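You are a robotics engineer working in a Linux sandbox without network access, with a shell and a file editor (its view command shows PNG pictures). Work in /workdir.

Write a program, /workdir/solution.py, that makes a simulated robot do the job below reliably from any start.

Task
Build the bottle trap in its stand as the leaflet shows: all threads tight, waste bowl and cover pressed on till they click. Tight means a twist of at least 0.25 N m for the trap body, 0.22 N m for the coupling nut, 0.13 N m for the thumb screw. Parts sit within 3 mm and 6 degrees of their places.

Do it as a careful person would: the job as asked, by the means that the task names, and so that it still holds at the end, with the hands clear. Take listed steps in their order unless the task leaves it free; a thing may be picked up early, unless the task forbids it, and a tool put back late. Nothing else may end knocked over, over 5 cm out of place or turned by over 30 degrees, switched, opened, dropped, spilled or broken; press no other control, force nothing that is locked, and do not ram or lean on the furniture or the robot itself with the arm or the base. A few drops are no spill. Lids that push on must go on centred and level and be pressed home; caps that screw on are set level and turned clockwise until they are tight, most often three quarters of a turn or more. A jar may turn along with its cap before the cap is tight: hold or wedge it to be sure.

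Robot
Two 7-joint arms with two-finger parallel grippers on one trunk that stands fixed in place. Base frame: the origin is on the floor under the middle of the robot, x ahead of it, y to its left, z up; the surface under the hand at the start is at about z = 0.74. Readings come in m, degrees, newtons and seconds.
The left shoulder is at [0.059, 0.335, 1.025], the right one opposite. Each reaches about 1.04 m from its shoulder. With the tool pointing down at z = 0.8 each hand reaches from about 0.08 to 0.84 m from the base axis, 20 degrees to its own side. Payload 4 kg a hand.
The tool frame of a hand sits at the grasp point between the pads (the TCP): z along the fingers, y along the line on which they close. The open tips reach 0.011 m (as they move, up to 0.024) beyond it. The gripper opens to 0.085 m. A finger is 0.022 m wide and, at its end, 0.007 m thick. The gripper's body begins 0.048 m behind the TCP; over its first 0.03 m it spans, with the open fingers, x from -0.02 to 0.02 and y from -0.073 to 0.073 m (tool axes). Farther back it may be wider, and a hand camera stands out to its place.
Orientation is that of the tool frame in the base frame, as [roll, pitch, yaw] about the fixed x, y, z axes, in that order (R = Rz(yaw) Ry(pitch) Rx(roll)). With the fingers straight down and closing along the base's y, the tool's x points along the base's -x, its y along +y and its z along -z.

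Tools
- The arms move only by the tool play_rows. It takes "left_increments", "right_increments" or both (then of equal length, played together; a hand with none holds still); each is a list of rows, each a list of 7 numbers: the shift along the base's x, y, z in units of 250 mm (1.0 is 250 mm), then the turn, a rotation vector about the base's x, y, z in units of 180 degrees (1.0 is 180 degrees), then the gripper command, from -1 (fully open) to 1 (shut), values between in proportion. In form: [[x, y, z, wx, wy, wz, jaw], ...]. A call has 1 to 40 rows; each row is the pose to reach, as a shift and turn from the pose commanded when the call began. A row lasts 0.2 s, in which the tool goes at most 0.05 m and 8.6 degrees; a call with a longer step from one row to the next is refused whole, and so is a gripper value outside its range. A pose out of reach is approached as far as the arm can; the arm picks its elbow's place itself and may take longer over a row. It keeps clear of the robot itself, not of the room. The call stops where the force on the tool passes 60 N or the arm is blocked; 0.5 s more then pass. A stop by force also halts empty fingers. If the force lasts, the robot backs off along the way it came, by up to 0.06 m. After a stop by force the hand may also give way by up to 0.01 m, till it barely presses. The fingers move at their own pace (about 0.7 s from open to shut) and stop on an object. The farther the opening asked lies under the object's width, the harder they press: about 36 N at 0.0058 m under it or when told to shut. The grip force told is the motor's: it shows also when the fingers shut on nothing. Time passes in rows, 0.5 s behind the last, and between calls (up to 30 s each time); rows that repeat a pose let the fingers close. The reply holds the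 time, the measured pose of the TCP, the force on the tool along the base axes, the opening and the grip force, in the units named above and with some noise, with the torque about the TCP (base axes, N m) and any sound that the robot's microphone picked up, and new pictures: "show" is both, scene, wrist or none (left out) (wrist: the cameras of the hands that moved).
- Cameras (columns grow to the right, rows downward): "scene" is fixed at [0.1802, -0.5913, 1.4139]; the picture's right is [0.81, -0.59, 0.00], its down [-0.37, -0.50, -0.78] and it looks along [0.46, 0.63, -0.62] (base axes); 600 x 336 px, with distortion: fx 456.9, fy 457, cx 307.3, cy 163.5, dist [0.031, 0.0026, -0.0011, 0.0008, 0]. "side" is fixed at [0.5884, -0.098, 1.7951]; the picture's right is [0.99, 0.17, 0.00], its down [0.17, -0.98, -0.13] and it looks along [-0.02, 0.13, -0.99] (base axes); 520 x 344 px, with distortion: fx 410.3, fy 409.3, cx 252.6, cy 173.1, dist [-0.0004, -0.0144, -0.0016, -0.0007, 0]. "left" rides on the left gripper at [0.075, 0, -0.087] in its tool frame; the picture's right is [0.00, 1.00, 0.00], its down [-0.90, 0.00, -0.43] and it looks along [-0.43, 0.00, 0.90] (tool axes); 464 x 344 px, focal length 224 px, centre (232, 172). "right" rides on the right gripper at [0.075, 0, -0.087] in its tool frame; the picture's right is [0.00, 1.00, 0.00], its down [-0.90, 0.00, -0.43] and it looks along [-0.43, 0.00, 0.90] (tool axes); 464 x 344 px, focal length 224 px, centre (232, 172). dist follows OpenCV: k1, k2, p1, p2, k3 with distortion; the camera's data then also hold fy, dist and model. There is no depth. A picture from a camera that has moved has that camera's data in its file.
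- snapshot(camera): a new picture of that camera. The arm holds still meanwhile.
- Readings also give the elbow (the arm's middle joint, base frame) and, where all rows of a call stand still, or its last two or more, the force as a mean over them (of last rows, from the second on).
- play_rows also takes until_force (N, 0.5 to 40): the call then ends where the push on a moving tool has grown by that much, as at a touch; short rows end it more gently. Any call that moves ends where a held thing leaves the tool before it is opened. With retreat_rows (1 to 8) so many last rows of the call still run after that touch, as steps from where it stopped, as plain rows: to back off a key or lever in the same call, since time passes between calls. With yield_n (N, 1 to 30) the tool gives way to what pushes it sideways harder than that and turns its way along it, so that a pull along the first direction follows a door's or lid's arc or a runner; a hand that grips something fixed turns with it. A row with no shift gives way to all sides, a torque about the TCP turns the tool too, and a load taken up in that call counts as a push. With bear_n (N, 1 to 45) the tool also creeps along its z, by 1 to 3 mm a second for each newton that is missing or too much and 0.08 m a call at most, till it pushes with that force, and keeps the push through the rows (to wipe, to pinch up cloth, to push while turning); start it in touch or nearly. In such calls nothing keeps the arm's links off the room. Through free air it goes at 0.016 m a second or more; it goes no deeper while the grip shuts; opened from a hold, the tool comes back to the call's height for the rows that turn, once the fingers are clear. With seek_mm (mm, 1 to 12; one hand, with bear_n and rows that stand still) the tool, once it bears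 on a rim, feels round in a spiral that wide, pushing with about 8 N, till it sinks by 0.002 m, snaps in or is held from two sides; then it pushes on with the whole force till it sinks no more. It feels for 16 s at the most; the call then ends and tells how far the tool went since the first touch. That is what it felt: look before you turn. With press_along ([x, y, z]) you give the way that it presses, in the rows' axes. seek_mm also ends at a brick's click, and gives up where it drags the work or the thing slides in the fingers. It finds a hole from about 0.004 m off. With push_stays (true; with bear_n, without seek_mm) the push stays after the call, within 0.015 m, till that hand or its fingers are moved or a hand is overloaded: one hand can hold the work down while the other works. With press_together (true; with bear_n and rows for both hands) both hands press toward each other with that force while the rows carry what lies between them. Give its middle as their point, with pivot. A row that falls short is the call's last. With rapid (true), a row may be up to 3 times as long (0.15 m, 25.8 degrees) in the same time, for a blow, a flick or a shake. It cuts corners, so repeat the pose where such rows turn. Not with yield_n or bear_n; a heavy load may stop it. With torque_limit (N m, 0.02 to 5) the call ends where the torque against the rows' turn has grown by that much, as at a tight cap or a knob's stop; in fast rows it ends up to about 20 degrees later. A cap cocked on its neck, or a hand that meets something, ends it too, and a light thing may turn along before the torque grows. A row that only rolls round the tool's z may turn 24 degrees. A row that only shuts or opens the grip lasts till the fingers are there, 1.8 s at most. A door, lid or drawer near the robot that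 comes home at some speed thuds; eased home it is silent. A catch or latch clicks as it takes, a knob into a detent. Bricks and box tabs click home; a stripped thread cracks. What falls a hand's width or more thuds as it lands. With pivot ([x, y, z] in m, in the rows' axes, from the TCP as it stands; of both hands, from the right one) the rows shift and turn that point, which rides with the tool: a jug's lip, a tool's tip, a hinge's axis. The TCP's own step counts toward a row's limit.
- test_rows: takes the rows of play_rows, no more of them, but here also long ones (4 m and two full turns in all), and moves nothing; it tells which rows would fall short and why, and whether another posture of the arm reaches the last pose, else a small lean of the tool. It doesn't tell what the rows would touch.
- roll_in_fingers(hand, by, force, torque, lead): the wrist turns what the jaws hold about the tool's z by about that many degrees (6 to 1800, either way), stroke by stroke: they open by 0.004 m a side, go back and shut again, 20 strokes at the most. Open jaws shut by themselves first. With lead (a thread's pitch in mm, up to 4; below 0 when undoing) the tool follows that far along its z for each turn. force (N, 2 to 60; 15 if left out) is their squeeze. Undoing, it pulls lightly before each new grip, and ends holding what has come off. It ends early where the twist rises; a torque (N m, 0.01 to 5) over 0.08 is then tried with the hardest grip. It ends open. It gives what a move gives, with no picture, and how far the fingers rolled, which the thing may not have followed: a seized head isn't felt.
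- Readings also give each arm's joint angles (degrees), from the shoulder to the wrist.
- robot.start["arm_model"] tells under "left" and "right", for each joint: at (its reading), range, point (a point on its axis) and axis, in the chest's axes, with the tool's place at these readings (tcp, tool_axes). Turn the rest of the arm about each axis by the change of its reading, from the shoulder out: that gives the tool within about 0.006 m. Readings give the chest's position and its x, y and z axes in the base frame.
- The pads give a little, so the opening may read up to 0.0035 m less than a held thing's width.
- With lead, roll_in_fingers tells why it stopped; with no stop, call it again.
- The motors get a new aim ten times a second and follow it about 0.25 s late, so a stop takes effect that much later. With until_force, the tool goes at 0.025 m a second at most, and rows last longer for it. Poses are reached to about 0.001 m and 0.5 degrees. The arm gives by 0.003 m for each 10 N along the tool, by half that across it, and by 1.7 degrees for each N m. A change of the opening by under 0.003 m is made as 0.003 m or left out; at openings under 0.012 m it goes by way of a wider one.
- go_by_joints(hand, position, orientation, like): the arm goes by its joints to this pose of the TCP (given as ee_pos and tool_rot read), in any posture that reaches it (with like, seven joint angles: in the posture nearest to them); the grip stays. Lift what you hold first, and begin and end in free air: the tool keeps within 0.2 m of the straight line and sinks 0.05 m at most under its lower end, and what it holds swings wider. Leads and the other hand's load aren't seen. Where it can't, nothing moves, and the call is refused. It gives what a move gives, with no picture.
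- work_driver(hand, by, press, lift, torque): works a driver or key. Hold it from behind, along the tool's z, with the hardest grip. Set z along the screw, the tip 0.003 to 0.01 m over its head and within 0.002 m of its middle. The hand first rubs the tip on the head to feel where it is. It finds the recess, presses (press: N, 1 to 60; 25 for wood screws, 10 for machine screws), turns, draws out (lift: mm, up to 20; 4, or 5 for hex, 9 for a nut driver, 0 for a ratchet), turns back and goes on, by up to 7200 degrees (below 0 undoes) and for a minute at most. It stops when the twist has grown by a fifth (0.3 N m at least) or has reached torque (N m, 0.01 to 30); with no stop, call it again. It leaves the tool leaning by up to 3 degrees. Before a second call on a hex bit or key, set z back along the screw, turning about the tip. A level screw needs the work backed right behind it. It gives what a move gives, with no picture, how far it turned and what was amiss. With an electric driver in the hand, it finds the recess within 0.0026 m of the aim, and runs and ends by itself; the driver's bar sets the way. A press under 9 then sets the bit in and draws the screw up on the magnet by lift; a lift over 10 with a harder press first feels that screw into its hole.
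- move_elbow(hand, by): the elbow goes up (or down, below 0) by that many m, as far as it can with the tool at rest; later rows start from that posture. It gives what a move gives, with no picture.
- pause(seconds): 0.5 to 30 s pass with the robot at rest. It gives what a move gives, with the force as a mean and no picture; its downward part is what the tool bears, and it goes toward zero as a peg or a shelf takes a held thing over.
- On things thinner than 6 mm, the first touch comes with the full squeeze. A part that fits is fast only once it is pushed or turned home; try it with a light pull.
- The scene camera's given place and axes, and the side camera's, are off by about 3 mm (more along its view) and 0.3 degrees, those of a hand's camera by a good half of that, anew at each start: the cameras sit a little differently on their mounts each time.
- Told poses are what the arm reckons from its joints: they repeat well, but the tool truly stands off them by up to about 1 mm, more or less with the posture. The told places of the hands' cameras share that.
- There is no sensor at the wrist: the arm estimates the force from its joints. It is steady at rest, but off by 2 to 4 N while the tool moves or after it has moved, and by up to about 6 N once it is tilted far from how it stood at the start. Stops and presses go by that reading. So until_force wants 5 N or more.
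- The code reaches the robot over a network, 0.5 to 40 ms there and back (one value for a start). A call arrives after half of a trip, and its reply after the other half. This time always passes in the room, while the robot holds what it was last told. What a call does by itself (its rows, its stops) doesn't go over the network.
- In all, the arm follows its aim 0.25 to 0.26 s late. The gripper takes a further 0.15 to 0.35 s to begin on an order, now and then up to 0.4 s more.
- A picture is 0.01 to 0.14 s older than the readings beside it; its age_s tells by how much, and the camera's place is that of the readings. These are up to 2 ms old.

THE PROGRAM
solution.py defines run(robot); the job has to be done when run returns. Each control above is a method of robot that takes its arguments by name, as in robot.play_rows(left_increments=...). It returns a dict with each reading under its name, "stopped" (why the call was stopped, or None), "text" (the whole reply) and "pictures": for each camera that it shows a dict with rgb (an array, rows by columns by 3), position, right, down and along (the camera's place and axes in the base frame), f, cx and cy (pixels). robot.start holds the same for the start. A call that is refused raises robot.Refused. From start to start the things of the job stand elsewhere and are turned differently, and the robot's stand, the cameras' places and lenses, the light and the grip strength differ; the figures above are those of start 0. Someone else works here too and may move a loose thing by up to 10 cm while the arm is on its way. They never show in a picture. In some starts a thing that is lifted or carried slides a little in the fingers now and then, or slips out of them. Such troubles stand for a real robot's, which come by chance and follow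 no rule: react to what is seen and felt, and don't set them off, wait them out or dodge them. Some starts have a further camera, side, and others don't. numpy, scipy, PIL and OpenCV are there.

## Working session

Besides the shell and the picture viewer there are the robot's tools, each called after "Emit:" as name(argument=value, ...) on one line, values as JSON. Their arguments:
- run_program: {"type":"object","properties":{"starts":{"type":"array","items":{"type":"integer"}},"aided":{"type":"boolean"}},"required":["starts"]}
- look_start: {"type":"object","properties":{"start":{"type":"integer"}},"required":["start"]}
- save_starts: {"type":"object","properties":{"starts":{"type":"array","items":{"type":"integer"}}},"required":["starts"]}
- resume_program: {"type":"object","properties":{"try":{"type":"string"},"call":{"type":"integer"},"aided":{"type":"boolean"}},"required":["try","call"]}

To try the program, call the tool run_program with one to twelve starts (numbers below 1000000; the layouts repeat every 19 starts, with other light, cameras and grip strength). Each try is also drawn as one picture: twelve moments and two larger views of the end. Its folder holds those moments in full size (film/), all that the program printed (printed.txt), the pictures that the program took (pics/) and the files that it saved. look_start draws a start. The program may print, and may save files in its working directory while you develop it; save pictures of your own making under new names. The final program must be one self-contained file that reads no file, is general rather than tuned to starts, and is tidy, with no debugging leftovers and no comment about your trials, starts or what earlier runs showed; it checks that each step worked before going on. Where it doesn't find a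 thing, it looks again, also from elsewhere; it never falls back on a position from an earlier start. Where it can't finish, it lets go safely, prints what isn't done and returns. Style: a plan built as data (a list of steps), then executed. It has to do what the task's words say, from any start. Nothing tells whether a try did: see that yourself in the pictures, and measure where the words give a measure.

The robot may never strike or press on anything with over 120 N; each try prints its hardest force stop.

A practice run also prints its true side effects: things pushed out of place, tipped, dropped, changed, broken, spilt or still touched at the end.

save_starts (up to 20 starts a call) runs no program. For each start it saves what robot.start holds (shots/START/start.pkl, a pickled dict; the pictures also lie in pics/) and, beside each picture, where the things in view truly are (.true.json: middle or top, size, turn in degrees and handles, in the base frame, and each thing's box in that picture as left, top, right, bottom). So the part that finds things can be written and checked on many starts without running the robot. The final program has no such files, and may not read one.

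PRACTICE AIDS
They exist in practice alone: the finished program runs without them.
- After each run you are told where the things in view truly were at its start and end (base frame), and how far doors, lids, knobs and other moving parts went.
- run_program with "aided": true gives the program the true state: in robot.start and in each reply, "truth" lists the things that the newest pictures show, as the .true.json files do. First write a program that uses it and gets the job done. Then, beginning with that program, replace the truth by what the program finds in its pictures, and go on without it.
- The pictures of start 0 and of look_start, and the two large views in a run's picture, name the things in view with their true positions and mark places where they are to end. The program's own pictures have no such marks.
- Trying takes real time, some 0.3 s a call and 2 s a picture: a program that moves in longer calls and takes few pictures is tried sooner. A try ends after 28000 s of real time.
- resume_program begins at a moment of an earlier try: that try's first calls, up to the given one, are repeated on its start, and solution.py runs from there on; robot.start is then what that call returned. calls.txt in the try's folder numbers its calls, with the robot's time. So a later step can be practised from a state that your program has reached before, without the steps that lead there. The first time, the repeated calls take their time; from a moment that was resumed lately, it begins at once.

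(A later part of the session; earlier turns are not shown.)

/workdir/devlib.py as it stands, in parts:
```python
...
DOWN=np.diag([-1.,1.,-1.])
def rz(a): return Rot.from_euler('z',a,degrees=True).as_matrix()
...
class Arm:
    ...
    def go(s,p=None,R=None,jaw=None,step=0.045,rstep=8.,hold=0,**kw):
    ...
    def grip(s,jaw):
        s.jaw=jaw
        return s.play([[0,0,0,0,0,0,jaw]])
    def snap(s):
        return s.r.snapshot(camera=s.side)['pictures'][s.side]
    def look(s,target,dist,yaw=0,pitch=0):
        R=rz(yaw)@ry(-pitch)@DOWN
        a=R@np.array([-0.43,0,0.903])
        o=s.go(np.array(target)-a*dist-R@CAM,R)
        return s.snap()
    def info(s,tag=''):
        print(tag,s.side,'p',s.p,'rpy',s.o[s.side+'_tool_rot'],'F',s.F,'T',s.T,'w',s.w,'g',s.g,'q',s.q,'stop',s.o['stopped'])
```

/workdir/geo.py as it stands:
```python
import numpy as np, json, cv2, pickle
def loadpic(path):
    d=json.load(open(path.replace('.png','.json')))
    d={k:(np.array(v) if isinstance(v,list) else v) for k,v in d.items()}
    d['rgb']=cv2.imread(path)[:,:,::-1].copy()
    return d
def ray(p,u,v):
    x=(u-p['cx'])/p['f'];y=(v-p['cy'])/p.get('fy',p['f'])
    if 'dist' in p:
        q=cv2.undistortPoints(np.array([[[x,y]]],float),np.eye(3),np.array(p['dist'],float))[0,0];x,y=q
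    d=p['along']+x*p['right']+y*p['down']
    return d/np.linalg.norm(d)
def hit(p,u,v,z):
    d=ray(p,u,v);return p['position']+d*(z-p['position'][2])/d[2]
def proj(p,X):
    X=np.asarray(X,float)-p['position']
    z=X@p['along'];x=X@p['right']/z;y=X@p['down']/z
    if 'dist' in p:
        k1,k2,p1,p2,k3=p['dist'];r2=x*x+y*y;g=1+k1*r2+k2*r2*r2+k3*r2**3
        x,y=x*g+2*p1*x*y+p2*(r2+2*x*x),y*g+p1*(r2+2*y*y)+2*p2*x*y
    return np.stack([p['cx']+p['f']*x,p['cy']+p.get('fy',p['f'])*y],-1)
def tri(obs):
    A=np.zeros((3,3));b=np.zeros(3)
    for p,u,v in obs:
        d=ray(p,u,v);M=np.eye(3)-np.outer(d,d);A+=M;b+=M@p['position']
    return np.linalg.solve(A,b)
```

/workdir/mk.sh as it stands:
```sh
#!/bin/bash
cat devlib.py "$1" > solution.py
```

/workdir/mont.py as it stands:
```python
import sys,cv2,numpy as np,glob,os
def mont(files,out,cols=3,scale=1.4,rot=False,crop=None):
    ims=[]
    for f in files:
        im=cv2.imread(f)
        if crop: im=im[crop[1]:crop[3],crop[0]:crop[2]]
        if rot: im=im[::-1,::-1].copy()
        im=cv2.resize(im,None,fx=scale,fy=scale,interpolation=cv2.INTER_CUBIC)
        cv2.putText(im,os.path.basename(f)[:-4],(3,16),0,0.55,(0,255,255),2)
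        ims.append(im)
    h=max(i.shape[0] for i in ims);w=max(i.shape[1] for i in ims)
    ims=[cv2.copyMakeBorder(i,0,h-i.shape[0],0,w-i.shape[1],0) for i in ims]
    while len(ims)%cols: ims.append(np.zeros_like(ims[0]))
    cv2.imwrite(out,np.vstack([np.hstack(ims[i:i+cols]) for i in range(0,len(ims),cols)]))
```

View /workdir/v/a.png

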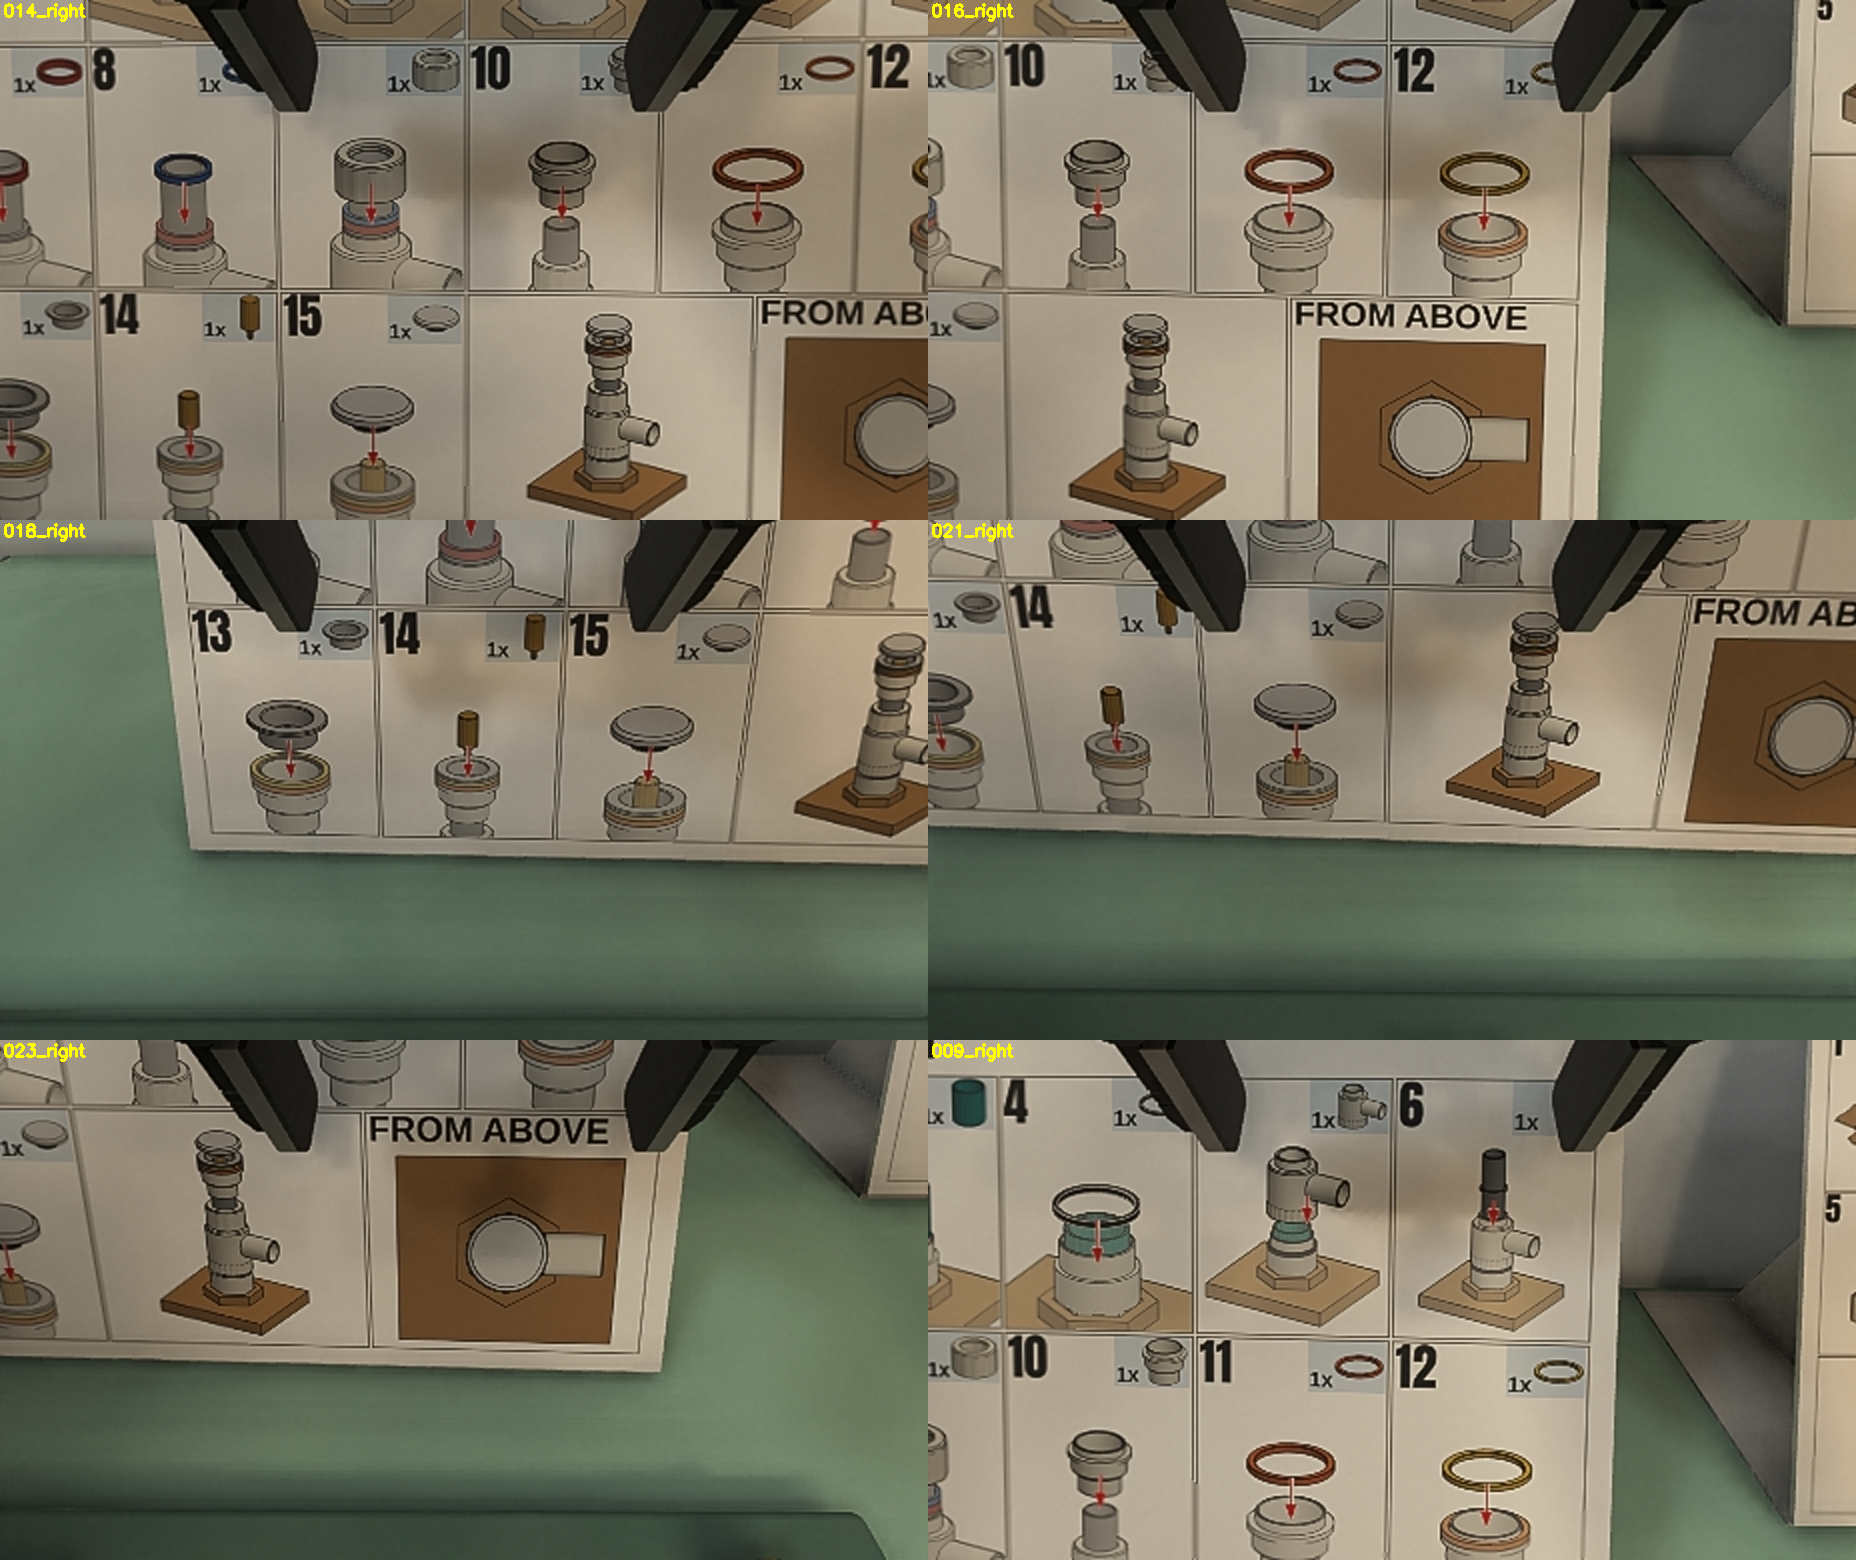

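```bash
cd /workdir; python3 -c "
from mont import *
d='runs/002_start0/pics/'
mont([d+f'{i:03d}_right.png' for i in [27,29,31,34,37,40]],'v/a.png',3,2.6,True,(112,60,352,260))
mont([d+f'{i:03d}_left.png' for i in [45,47,49,51,55,62]],'v/c.png',3,2.6,True,(112,60,352,260))
mont([d+f'{i:03d}_right.png' for i in [7,11]],'v/b.png',2,2.0,True,(0,60,464,260))
"
```

```text
(no output)
```

View /workdir/v/b.png

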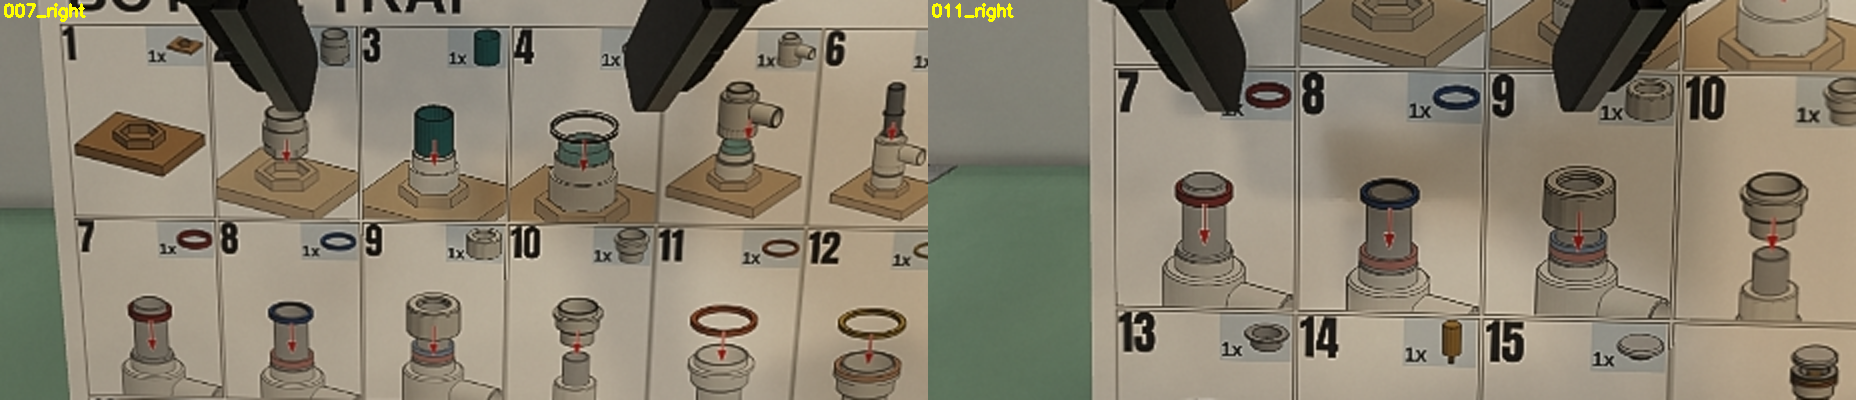

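View /workdir/v/a.png

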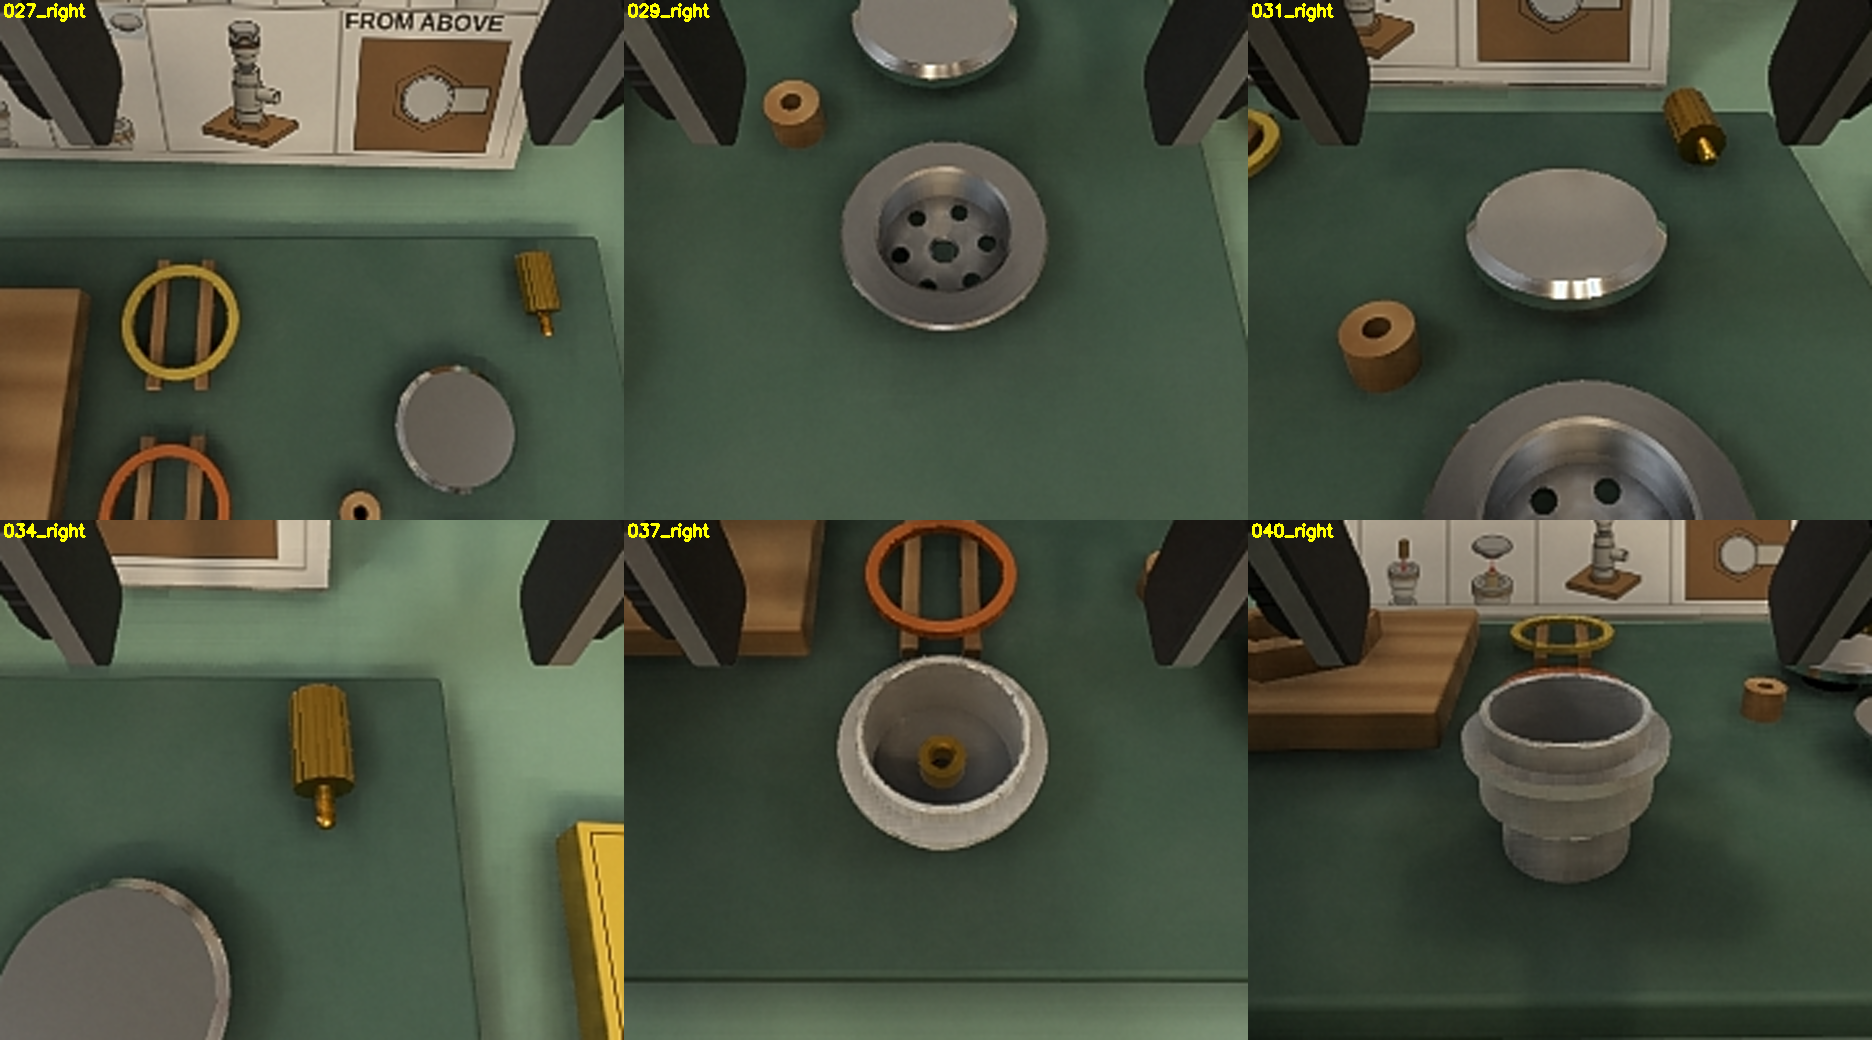

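View /workdir/v/c.png

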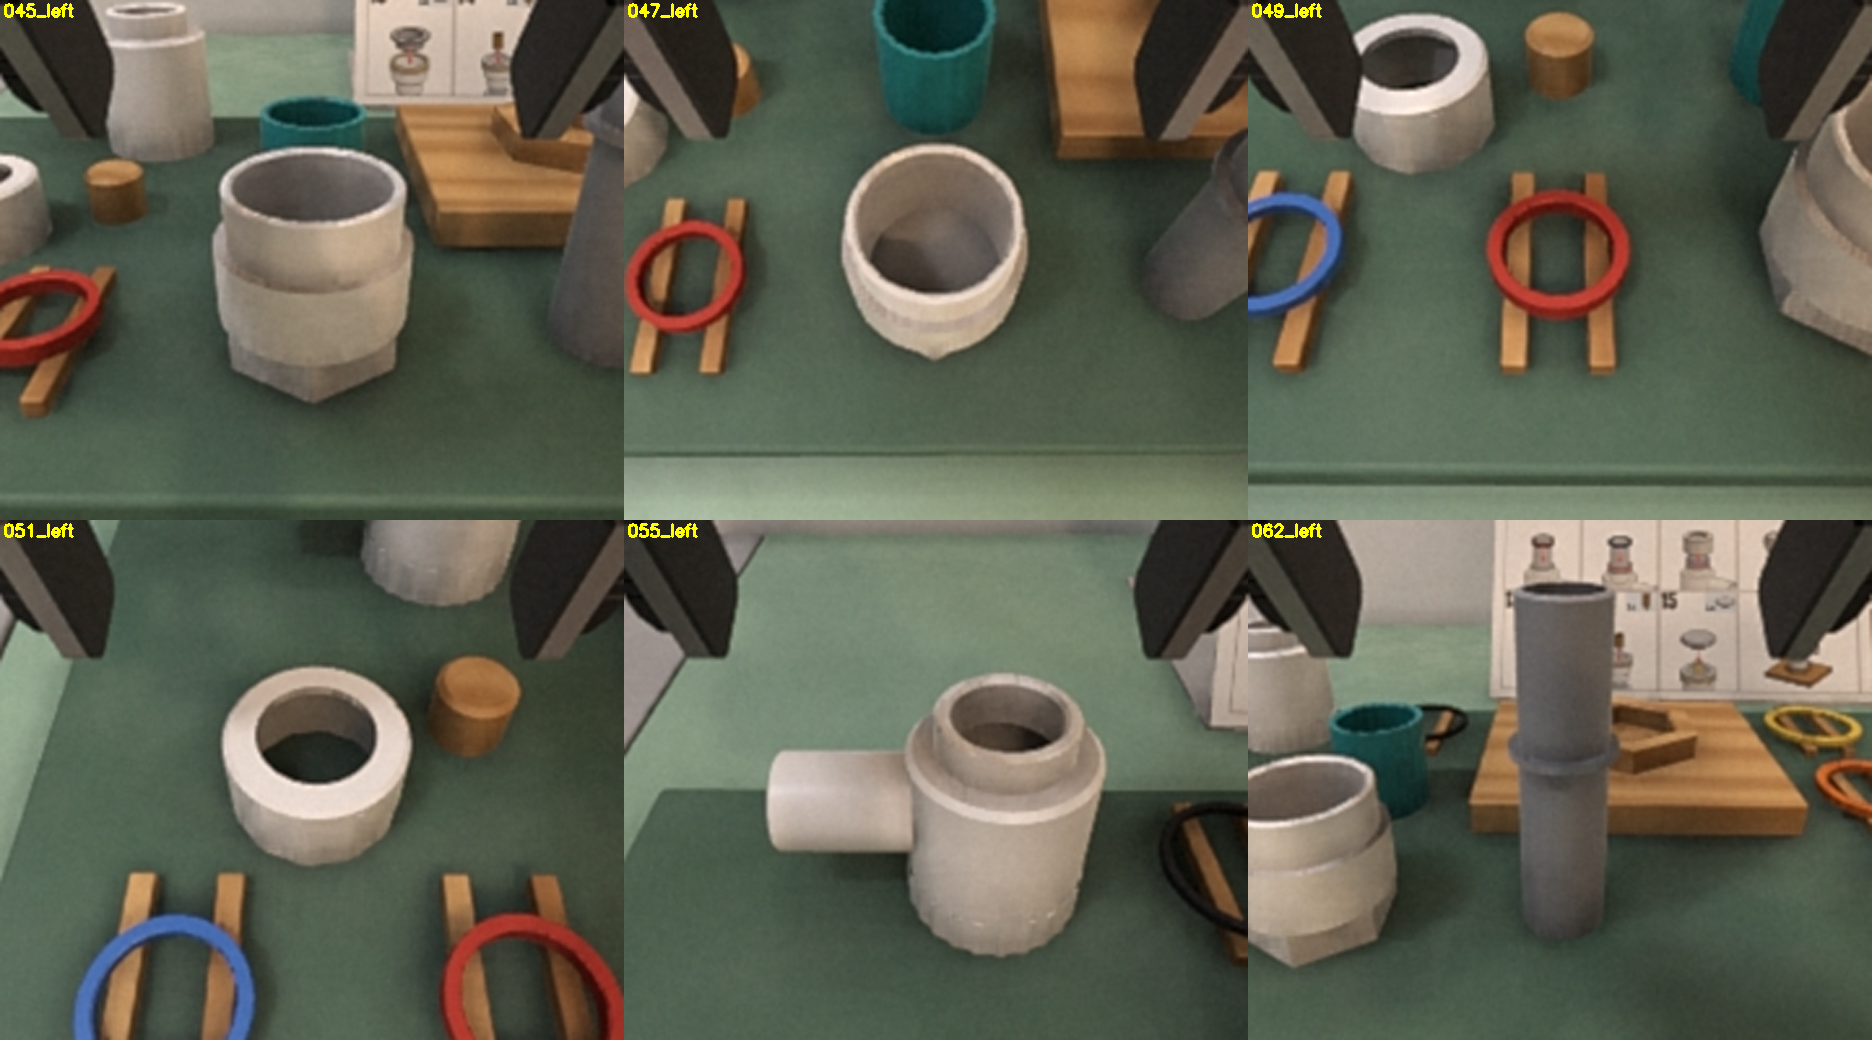

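```bash
cd /workdir; pip list 2>/dev/null | head -40; which gcc g++ cc; python3 -c "
import pickle,numpy as np
s=pickle.load(open('shots/0/start.pkl','rb'))
for k in ['left','right']:
    m=s['arm_model'][k];P=np.array(m['point']);print(k,np.linalg.norm(P[3]-P[1]),np.linalg.norm(P[5]-P[3]),np.linalg.norm(np.array(m['tcp'])-P[5]))
from geo import *
p=loadpic('runs/002_start0/pics/047_left.png');print({k:v for k,v in p.items() if k!='rgb'})
for i in range(19):
    s=pickle.load(open(f'shots/{i}/start.pkl','rb'))
    print(i,[ (k,s['pictures'][k]['f'],s['pictures'][k]['cx'],s['pictures'][k]['cy'],'dist' in s['pictures'][k],s['pictures'][k]['rgb'].shape) for k in ['left','right']],s['left_joint angles'][6],s['right_joint angles'][6],s['left_tool_rot'])
"
python3 -c "
import cv2,numpy as np
rows=[]
for r in range(4):
    row=[]
    for c in range(5):
        i=r*5+c
        im=cv2.imread(f'/workdir/shots/{i}/pics/000_left.png')[:250] if i<19 else np.zeros((250,464,3),np.uint8)
        im=cv2.resize(im,(400,216))
        cv2.putText(im,str(i),(5,25),0,1,(0,255,255),2)
        row.append(im)
    rows.append(np.hstack(row))
cv2.imwrite('/workdir/v/a.png',np.vstack(rows))
"
```

```text
left 0.4208085312823398 0.3144646244015374 0.30950001615508843
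right 0.4207839112893933 0.3144337609099888 0.3095001292406838
{'position': array([0.4388, 0.1808, 0.9644]), 'right': array([ 0.0055,  1.    , -0.0027]), 'down': array([ 0.9044, -0.0038,  0.4267]), 'along': array([ 0.4267, -0.0049, -0.9044]), 'f': 224.1, 'cx': 232.0, 'cy': 172.0, 'age_s': 0.028}
0 [('left', 224.1, 232.0, 172.0, False, (344, 464, 3)), ('right', 224.1, 232.0, 172.0, False, (344, 464, 3))] 151.3 142.7 [180.0, 0.0, -180.0]
1 [('left', 224.1, 232.0, 172.0, False, (344, 464, 3)), ('right', 224.1, 232.0, 172.0, False, (344, 464, 3))] 143.0 141.0 [180.0, 0.0, -179.9]
2 [('left', 224.1, 232.0, 172.0, False, (344, 464, 3)), ('right', 224.1, 232.0, 172.0, False, (344, 464, 3))] 143.9 141.2 [-179.9, 0.1, 180.0]
3 [('left', 224.1, 232.0, 172.0, False, (344, 464, 3)), ('right', 224.1, 232.0, 172.0, False, (344, 464, 3))] 147.7 142.7 [180.0, 0.0, -179.9]
4 [('left', 224.1, 232.0, 172.0, False, (344, 464, 3)), ('right', 224.1, 232.0, 172.0, False, (344, 464, 3))] 149.8 139.6 [-180.0, 0.0, -179.9]
5 [('left', 224.1, 232.0, 172.0, False, (344, 464, 3)), ('right', 224.1, 232.0, 172.0, False, (344, 464, 3))] 148.7 132.7 [-180.0, 0.0, 180.0]
6 [('left', 224.1, 232.0, 172.0, False, (344, 464, 3)), ('right', 224.1, 232.0, 172.0, False, (344, 464, 3))] -152.9 142.4 [-180.0, 0.0, -180.0]
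7 [('left', 224.1, 232.0, 172.0, False, (344, 464, 3)), ('right', 224.1, 232.0, 172.0, False, (344, 464, 3))] 161.1 143.1 [-180.0, 0.0, -179.9]
8 [('left', 224.1, 232.0, 172.0, False, (344, 464, 3)), ('right', 224.1, 232.0, 172.0, False, (344, 464, 3))] 142.4 145.3 [-180.0, 0.0, -180.0]
9 [('left', 224.1, 232.0, 172.0, False, (344, 464, 3)), ('right', 224.1, 232.0, 172.0, False, (344, 464, 3))] 156.7 144.3 [-180.0, 0.0, 180.0]
10 [('left', 224.1, 232.0, 172.0, False, (344, 464, 3)), ('right', 224.1, 232.0, 172.0, False, (344, 464, 3))] 136.1 144.4 [179.8, 0.0, 180.0]
11 [('left', 224.1, 232.0, 172.0, False, (344, 464, 3)), ('right', 224.1, 232.0, 172.0, False, (344, 464, 3))] 154.8 142.2 [180.0, 0.0, -179.9]
12 [('left', 224.1, 232.0, 172.0, False, (344, 464, 3)), ('right', 224.1, 232.0, 172.0, False, (344, 464, 3))] 124.7 144.4 [-180.0, 0.0, -180.0]
13 [('left', 224.1, 232.0, 172.0, False, (344, 464, 3)), ('right', 224.1, 232.0, 172.0, False, (344, 464, 3))] 141.9 142.0 [-180.0, -0.1, -179.9]
14 [('left', 224.1, 232.0, 172.0, False, (344, 464, 3)), ('right', 224.1, 232.0, 172.0, False, (344, 464, 3))] 161.9 142.0 [-180.0, 0.0, -180.0]
15 [('left', 224.1, 232.0, 172.0, False, (344, 464, 3)), ('right', 224.1, 232.0, 172.0, False, (344, 464, 3))] 147.2 142.4 [180.0, 0.0, 180.0]
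16 [('left', 224.1, 232.0, 172.0, False, (344, 464, 3)), ('right', 224.1, 232.0, 172.0, False, (344, 464, 3))] 157.8 142.8 [-179.9, -0.1, -180.0]
17 [('left', 224.1, 232.0, 172.0, False, (344, 464, 3)), ('right', 224.1, 232.0, 172.0, False, (344, 464, 3))] 156.5 144.0 [180.0, 0.0, -180.0]
18 [('left', 224.1, 232.0, 172.0, False, (344, 464, 3)), ('right', 224.1, 232.0, 172.0, False, (344, 464, 3))] 147.6 142.9 [-180.0, 0.0, 180.0]which: no gcc in (/usr/local/sbin:/usr/local/bin:/usr/sbin:/usr/bin:/sbin:/bin)
which: no g++ in (/usr/local/sbin:/usr/local/bin:/usr/sbin:/usr/bin:/sbin:/bin)
which: no cc in (/usr/local/sbin:/usr/local/bin:/usr/sbin:/usr/bin:/sbin:/bin)
```

View /workdir/v/a.png

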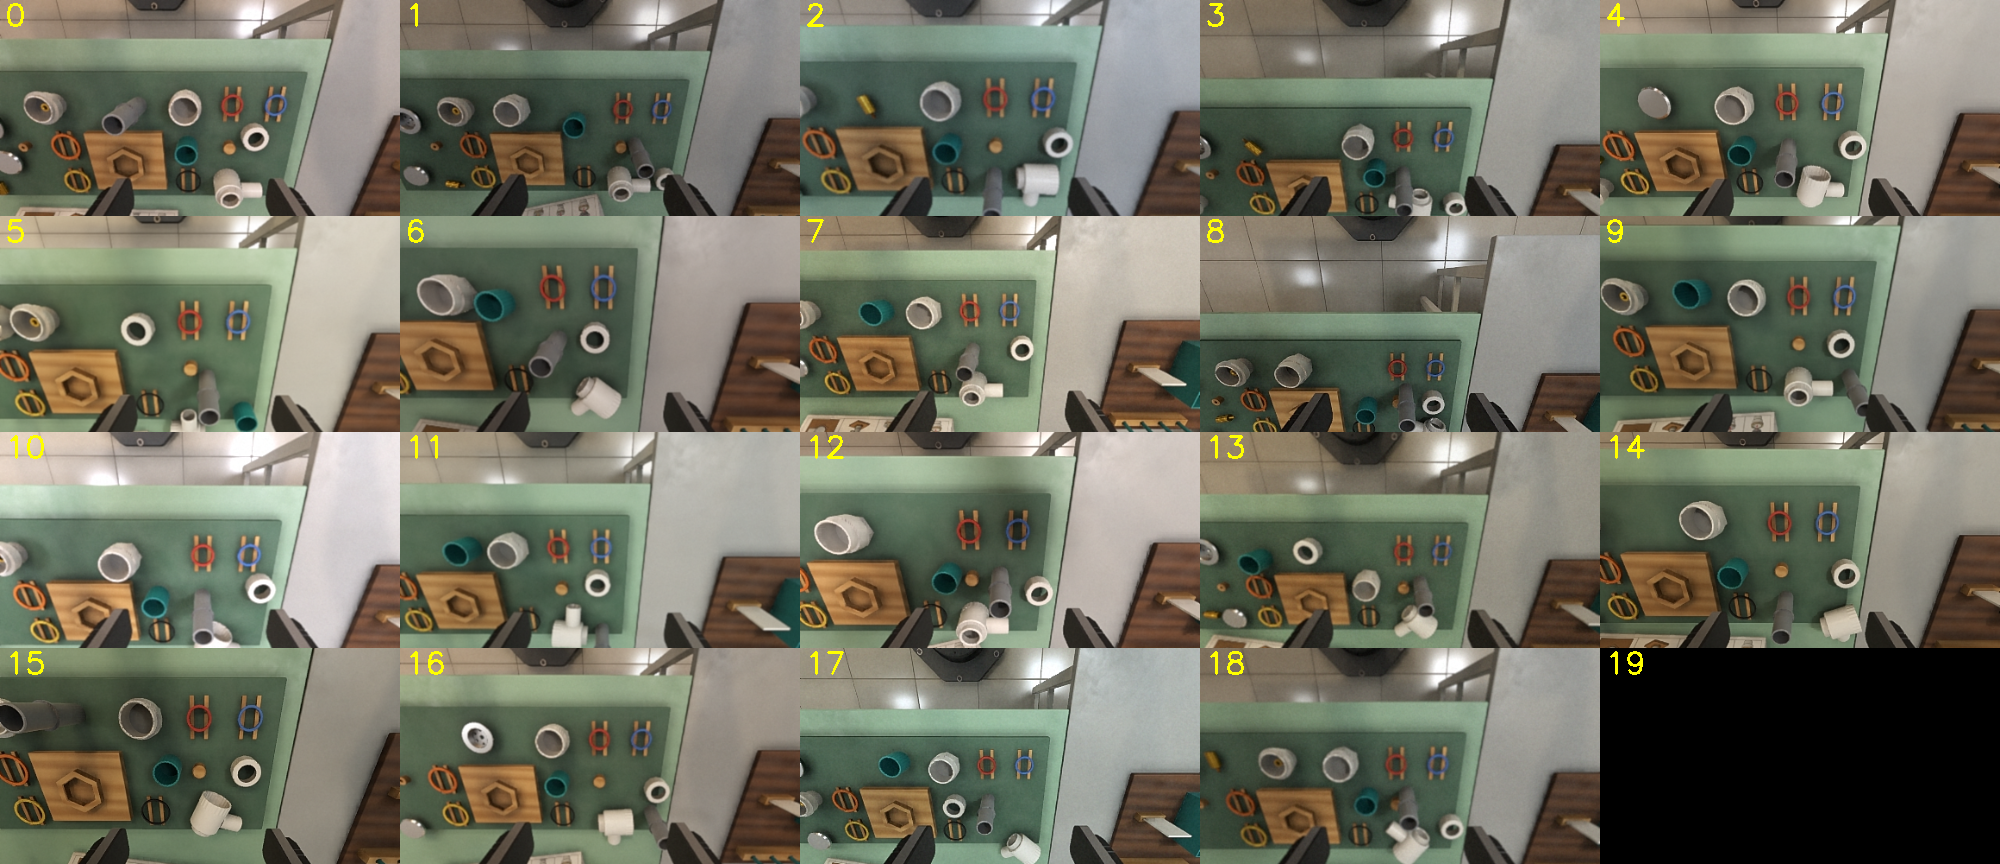

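```bash
cd /workdir; cat > vis0.py <<'E'
import numpy as np, cv2
from scipy.spatial.transform import Rotation as Rot
from scipy.optimize import least_squares
from geo import *
def circ(r,z,c,n=90):
    a=np.linspace(0,2*np.pi,n,endpoint=False)
    return np.stack([c[0]+r/1000*np.cos(a),c[1]+r/1000*np.sin(a),np.full(n,c[2]+z/1000)],1)
def overlay(p,c,circles,half=55,S=8,zc=25,rot=True,extra=None):
    u,v=proj(p,np.array(c)+[0,0,zc/1000]);u0,v0=int(u)-half,int(v)-half
    M=np.array([[S,0,-(u0-0.5)*S-0.5],[0,S,-(v0-0.5)*S-0.5]],float)
    im=cv2.warpAffine(p['rgb'][:,:,::-1].copy(),M,(2*half*S,2*half*S),flags=cv2.INTER_CUBIC)
    pts=[circ(r,z,c) for r,z in circles]+(extra or [])
    for P in pts:
        for q in proj(p,P):
            w=M@[q[0]-OFF,q[1]-OFF,1];cv2.circle(im,(int(round(w[0])),int(round(w[1]))),1,(255,0,255),-1)
    return im[::-1,::-1].copy() if rot else im
OFF=0.5
E
python3 -c "
from vis0 import *
d='runs/002_start0/pics/'
def L(n): return loadpic(d+n+'.png')
cup=[(26,58),(23,58),(28.5,38),(26,38),(28.5,14)]
a=[overlay(L('045_left'),[.511,.181,.756],cup,S=6,zc=30),overlay(L('040_right'),[.511,-.079,.756],[(24.5,48),(22,48),(30,39),(30,36),(26,20),(19.5,0)],S=6),overlay(L('055_left'),[.691,.271,.756],[(20.5,76),(16.5,76),(30,60),(30,0),(20.5,63),(28,63)],S=6,zc=40)]
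b=[overlay(L('062_left'),[.513,.086,.756],[(16,127),(16,0),(19.5,72),(19.5,69)],half=82,S=4,zc=66),overlay(L('051_left'),[.576,.321,.756],[(17,29),(24,29),(25.5,27),(25.5,0)],S=6,zc=15),overlay(L('029_right'),[.553,-.219,.756],[(30,19),(19,19),(19,2),(3.5,2)],S=6,zc=15)]
b[0]=cv2.resize(b[0],(660,660))
cv2.imwrite('v/a.png',np.vstack([np.hstack(a),np.hstack(b)]))
"
```

```text
(no output)
```

View /workdir/v/a.png

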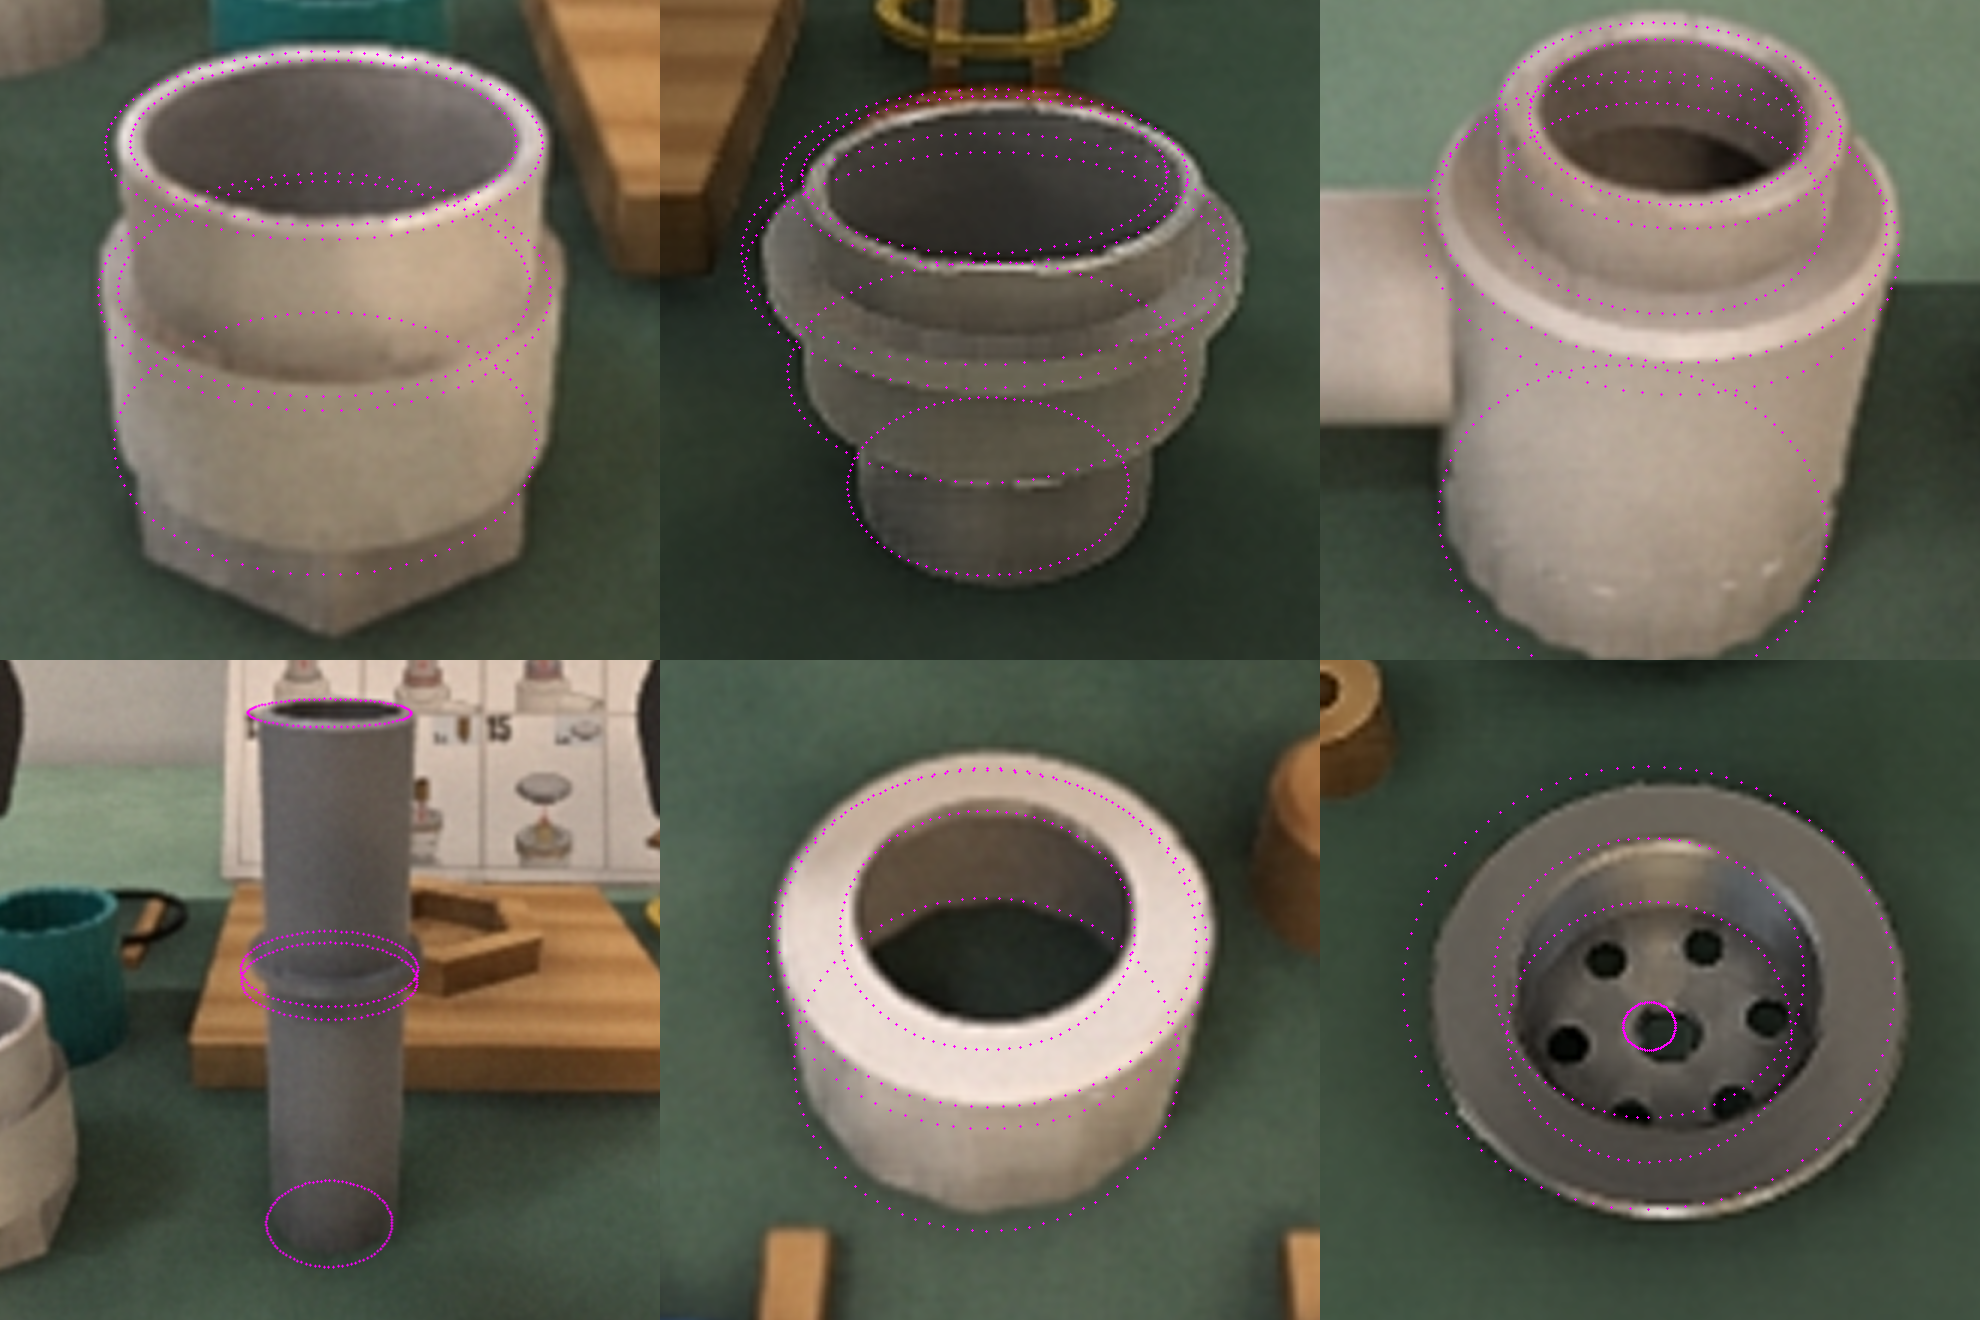

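```bash
cd /workdir; cat >> devlib.py <<'E'
def tip(w):
    s=0.643-(0.0425-w/2)/0.05715
    return 0.011+0.05715*(np.sqrt(1-s*s)-0.766)
def jawfor(w): return float(np.clip(1-2*w/0.085,-1,1))
def things(o): return {t['name']:t for t in o.get('truth',[])} if isinstance(o.get('truth'),list) else o.get('truth')
E
cat > e2.py <<'E'
def run(robot):
    L=Arm(robot,'left');R=Arm(robot,'right')
    print(str(robot.start['truth'])[:300])
    B=np.array([0.546,0.001,0.756])
    # small corrections
    tgt=np.array([0.5,0.2,1.0])
    for i in range(5):
        L.go(tgt,DOWN);print(np.round((L.p-tgt)*1000,1),np.round(Rot.from_matrix(L.R@DOWN.T).as_rotvec(degrees=True),2))
    for j in [-0.8,-0.5,0,0.5,0.8,1,-1]:
        L.grip(j);print(j,L.w,L.g); L.snap()
    def show(H,V,sg,items):
        for name,xy,w,ztip,zc,yaw in items:
            p=B+[xy[0]/1000,xy[1]/1000,ztip/1000+tip(w/1000)]
            Rg=rz(yaw)@DOWN
            H.go([p[0],p[1],0.97],Rg,jaw=jawfor(w/1000+0.022))
            H.go(p+[0,0,0.03]);H.go(p,Rg);H.grip(1);H.info(name);H.snap()
            H.go(p+[0,0,0.2]);
            H.go([0.6,0.05*sg,1.05],rz(50*(1 if sg<0 else 0))@DOWN);H.info('up')
            c=H.p+[0,0,(zc-ztip)/1000-tip(w/1000)]
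            V.look(c,0.17,sg*55,64);V.info('view')
            H.go(H.p,Rot.from_rotvec(np.array([-np.sin(np.radians(sg*55)),np.cos(np.radians(sg*55)),0])*35,degrees=True).as_matrix()@H.R);H.info('tilt');V.snap()
            H.go(H.p,rz(50*(1 if sg<0 else 0))@DOWN)
            V.go(V.p+[-0.03,-sg*0.12,0.0])
            H.go(p+[0,0,0.2],Rg);H.go(p+[0,0,0.01],Rg);H.go(p+[0,0,0.0005],Rg);H.grip(jawfor(w/1000+0.02));H.go([p[0],p[1],0.97])
    show(L,R,1,[('cup',(-87,-12),52,44,29,0),('sieve',(-55,116),45,37,25,0),('pipe',(1,254),32,112,60,0),('nut',(95,338),51,17,14,60),('body',(95,220),41,66,38,0)])
    L.go([0.42,0.25,1.05],DOWN,jaw=-1)
    R.go([0.45,-0.2,1.05],DOWN)
    show(R,L,-1,[('bowl',(-85,-130),60,33,24,0),('strainer',(-59,-257),60,12,10,0),('cover',(86,-295),58,8,10,0),('gasket',(5,-130),60,6,10,0)])
E
./mk.sh e2.py
```

```text
(no output)
```

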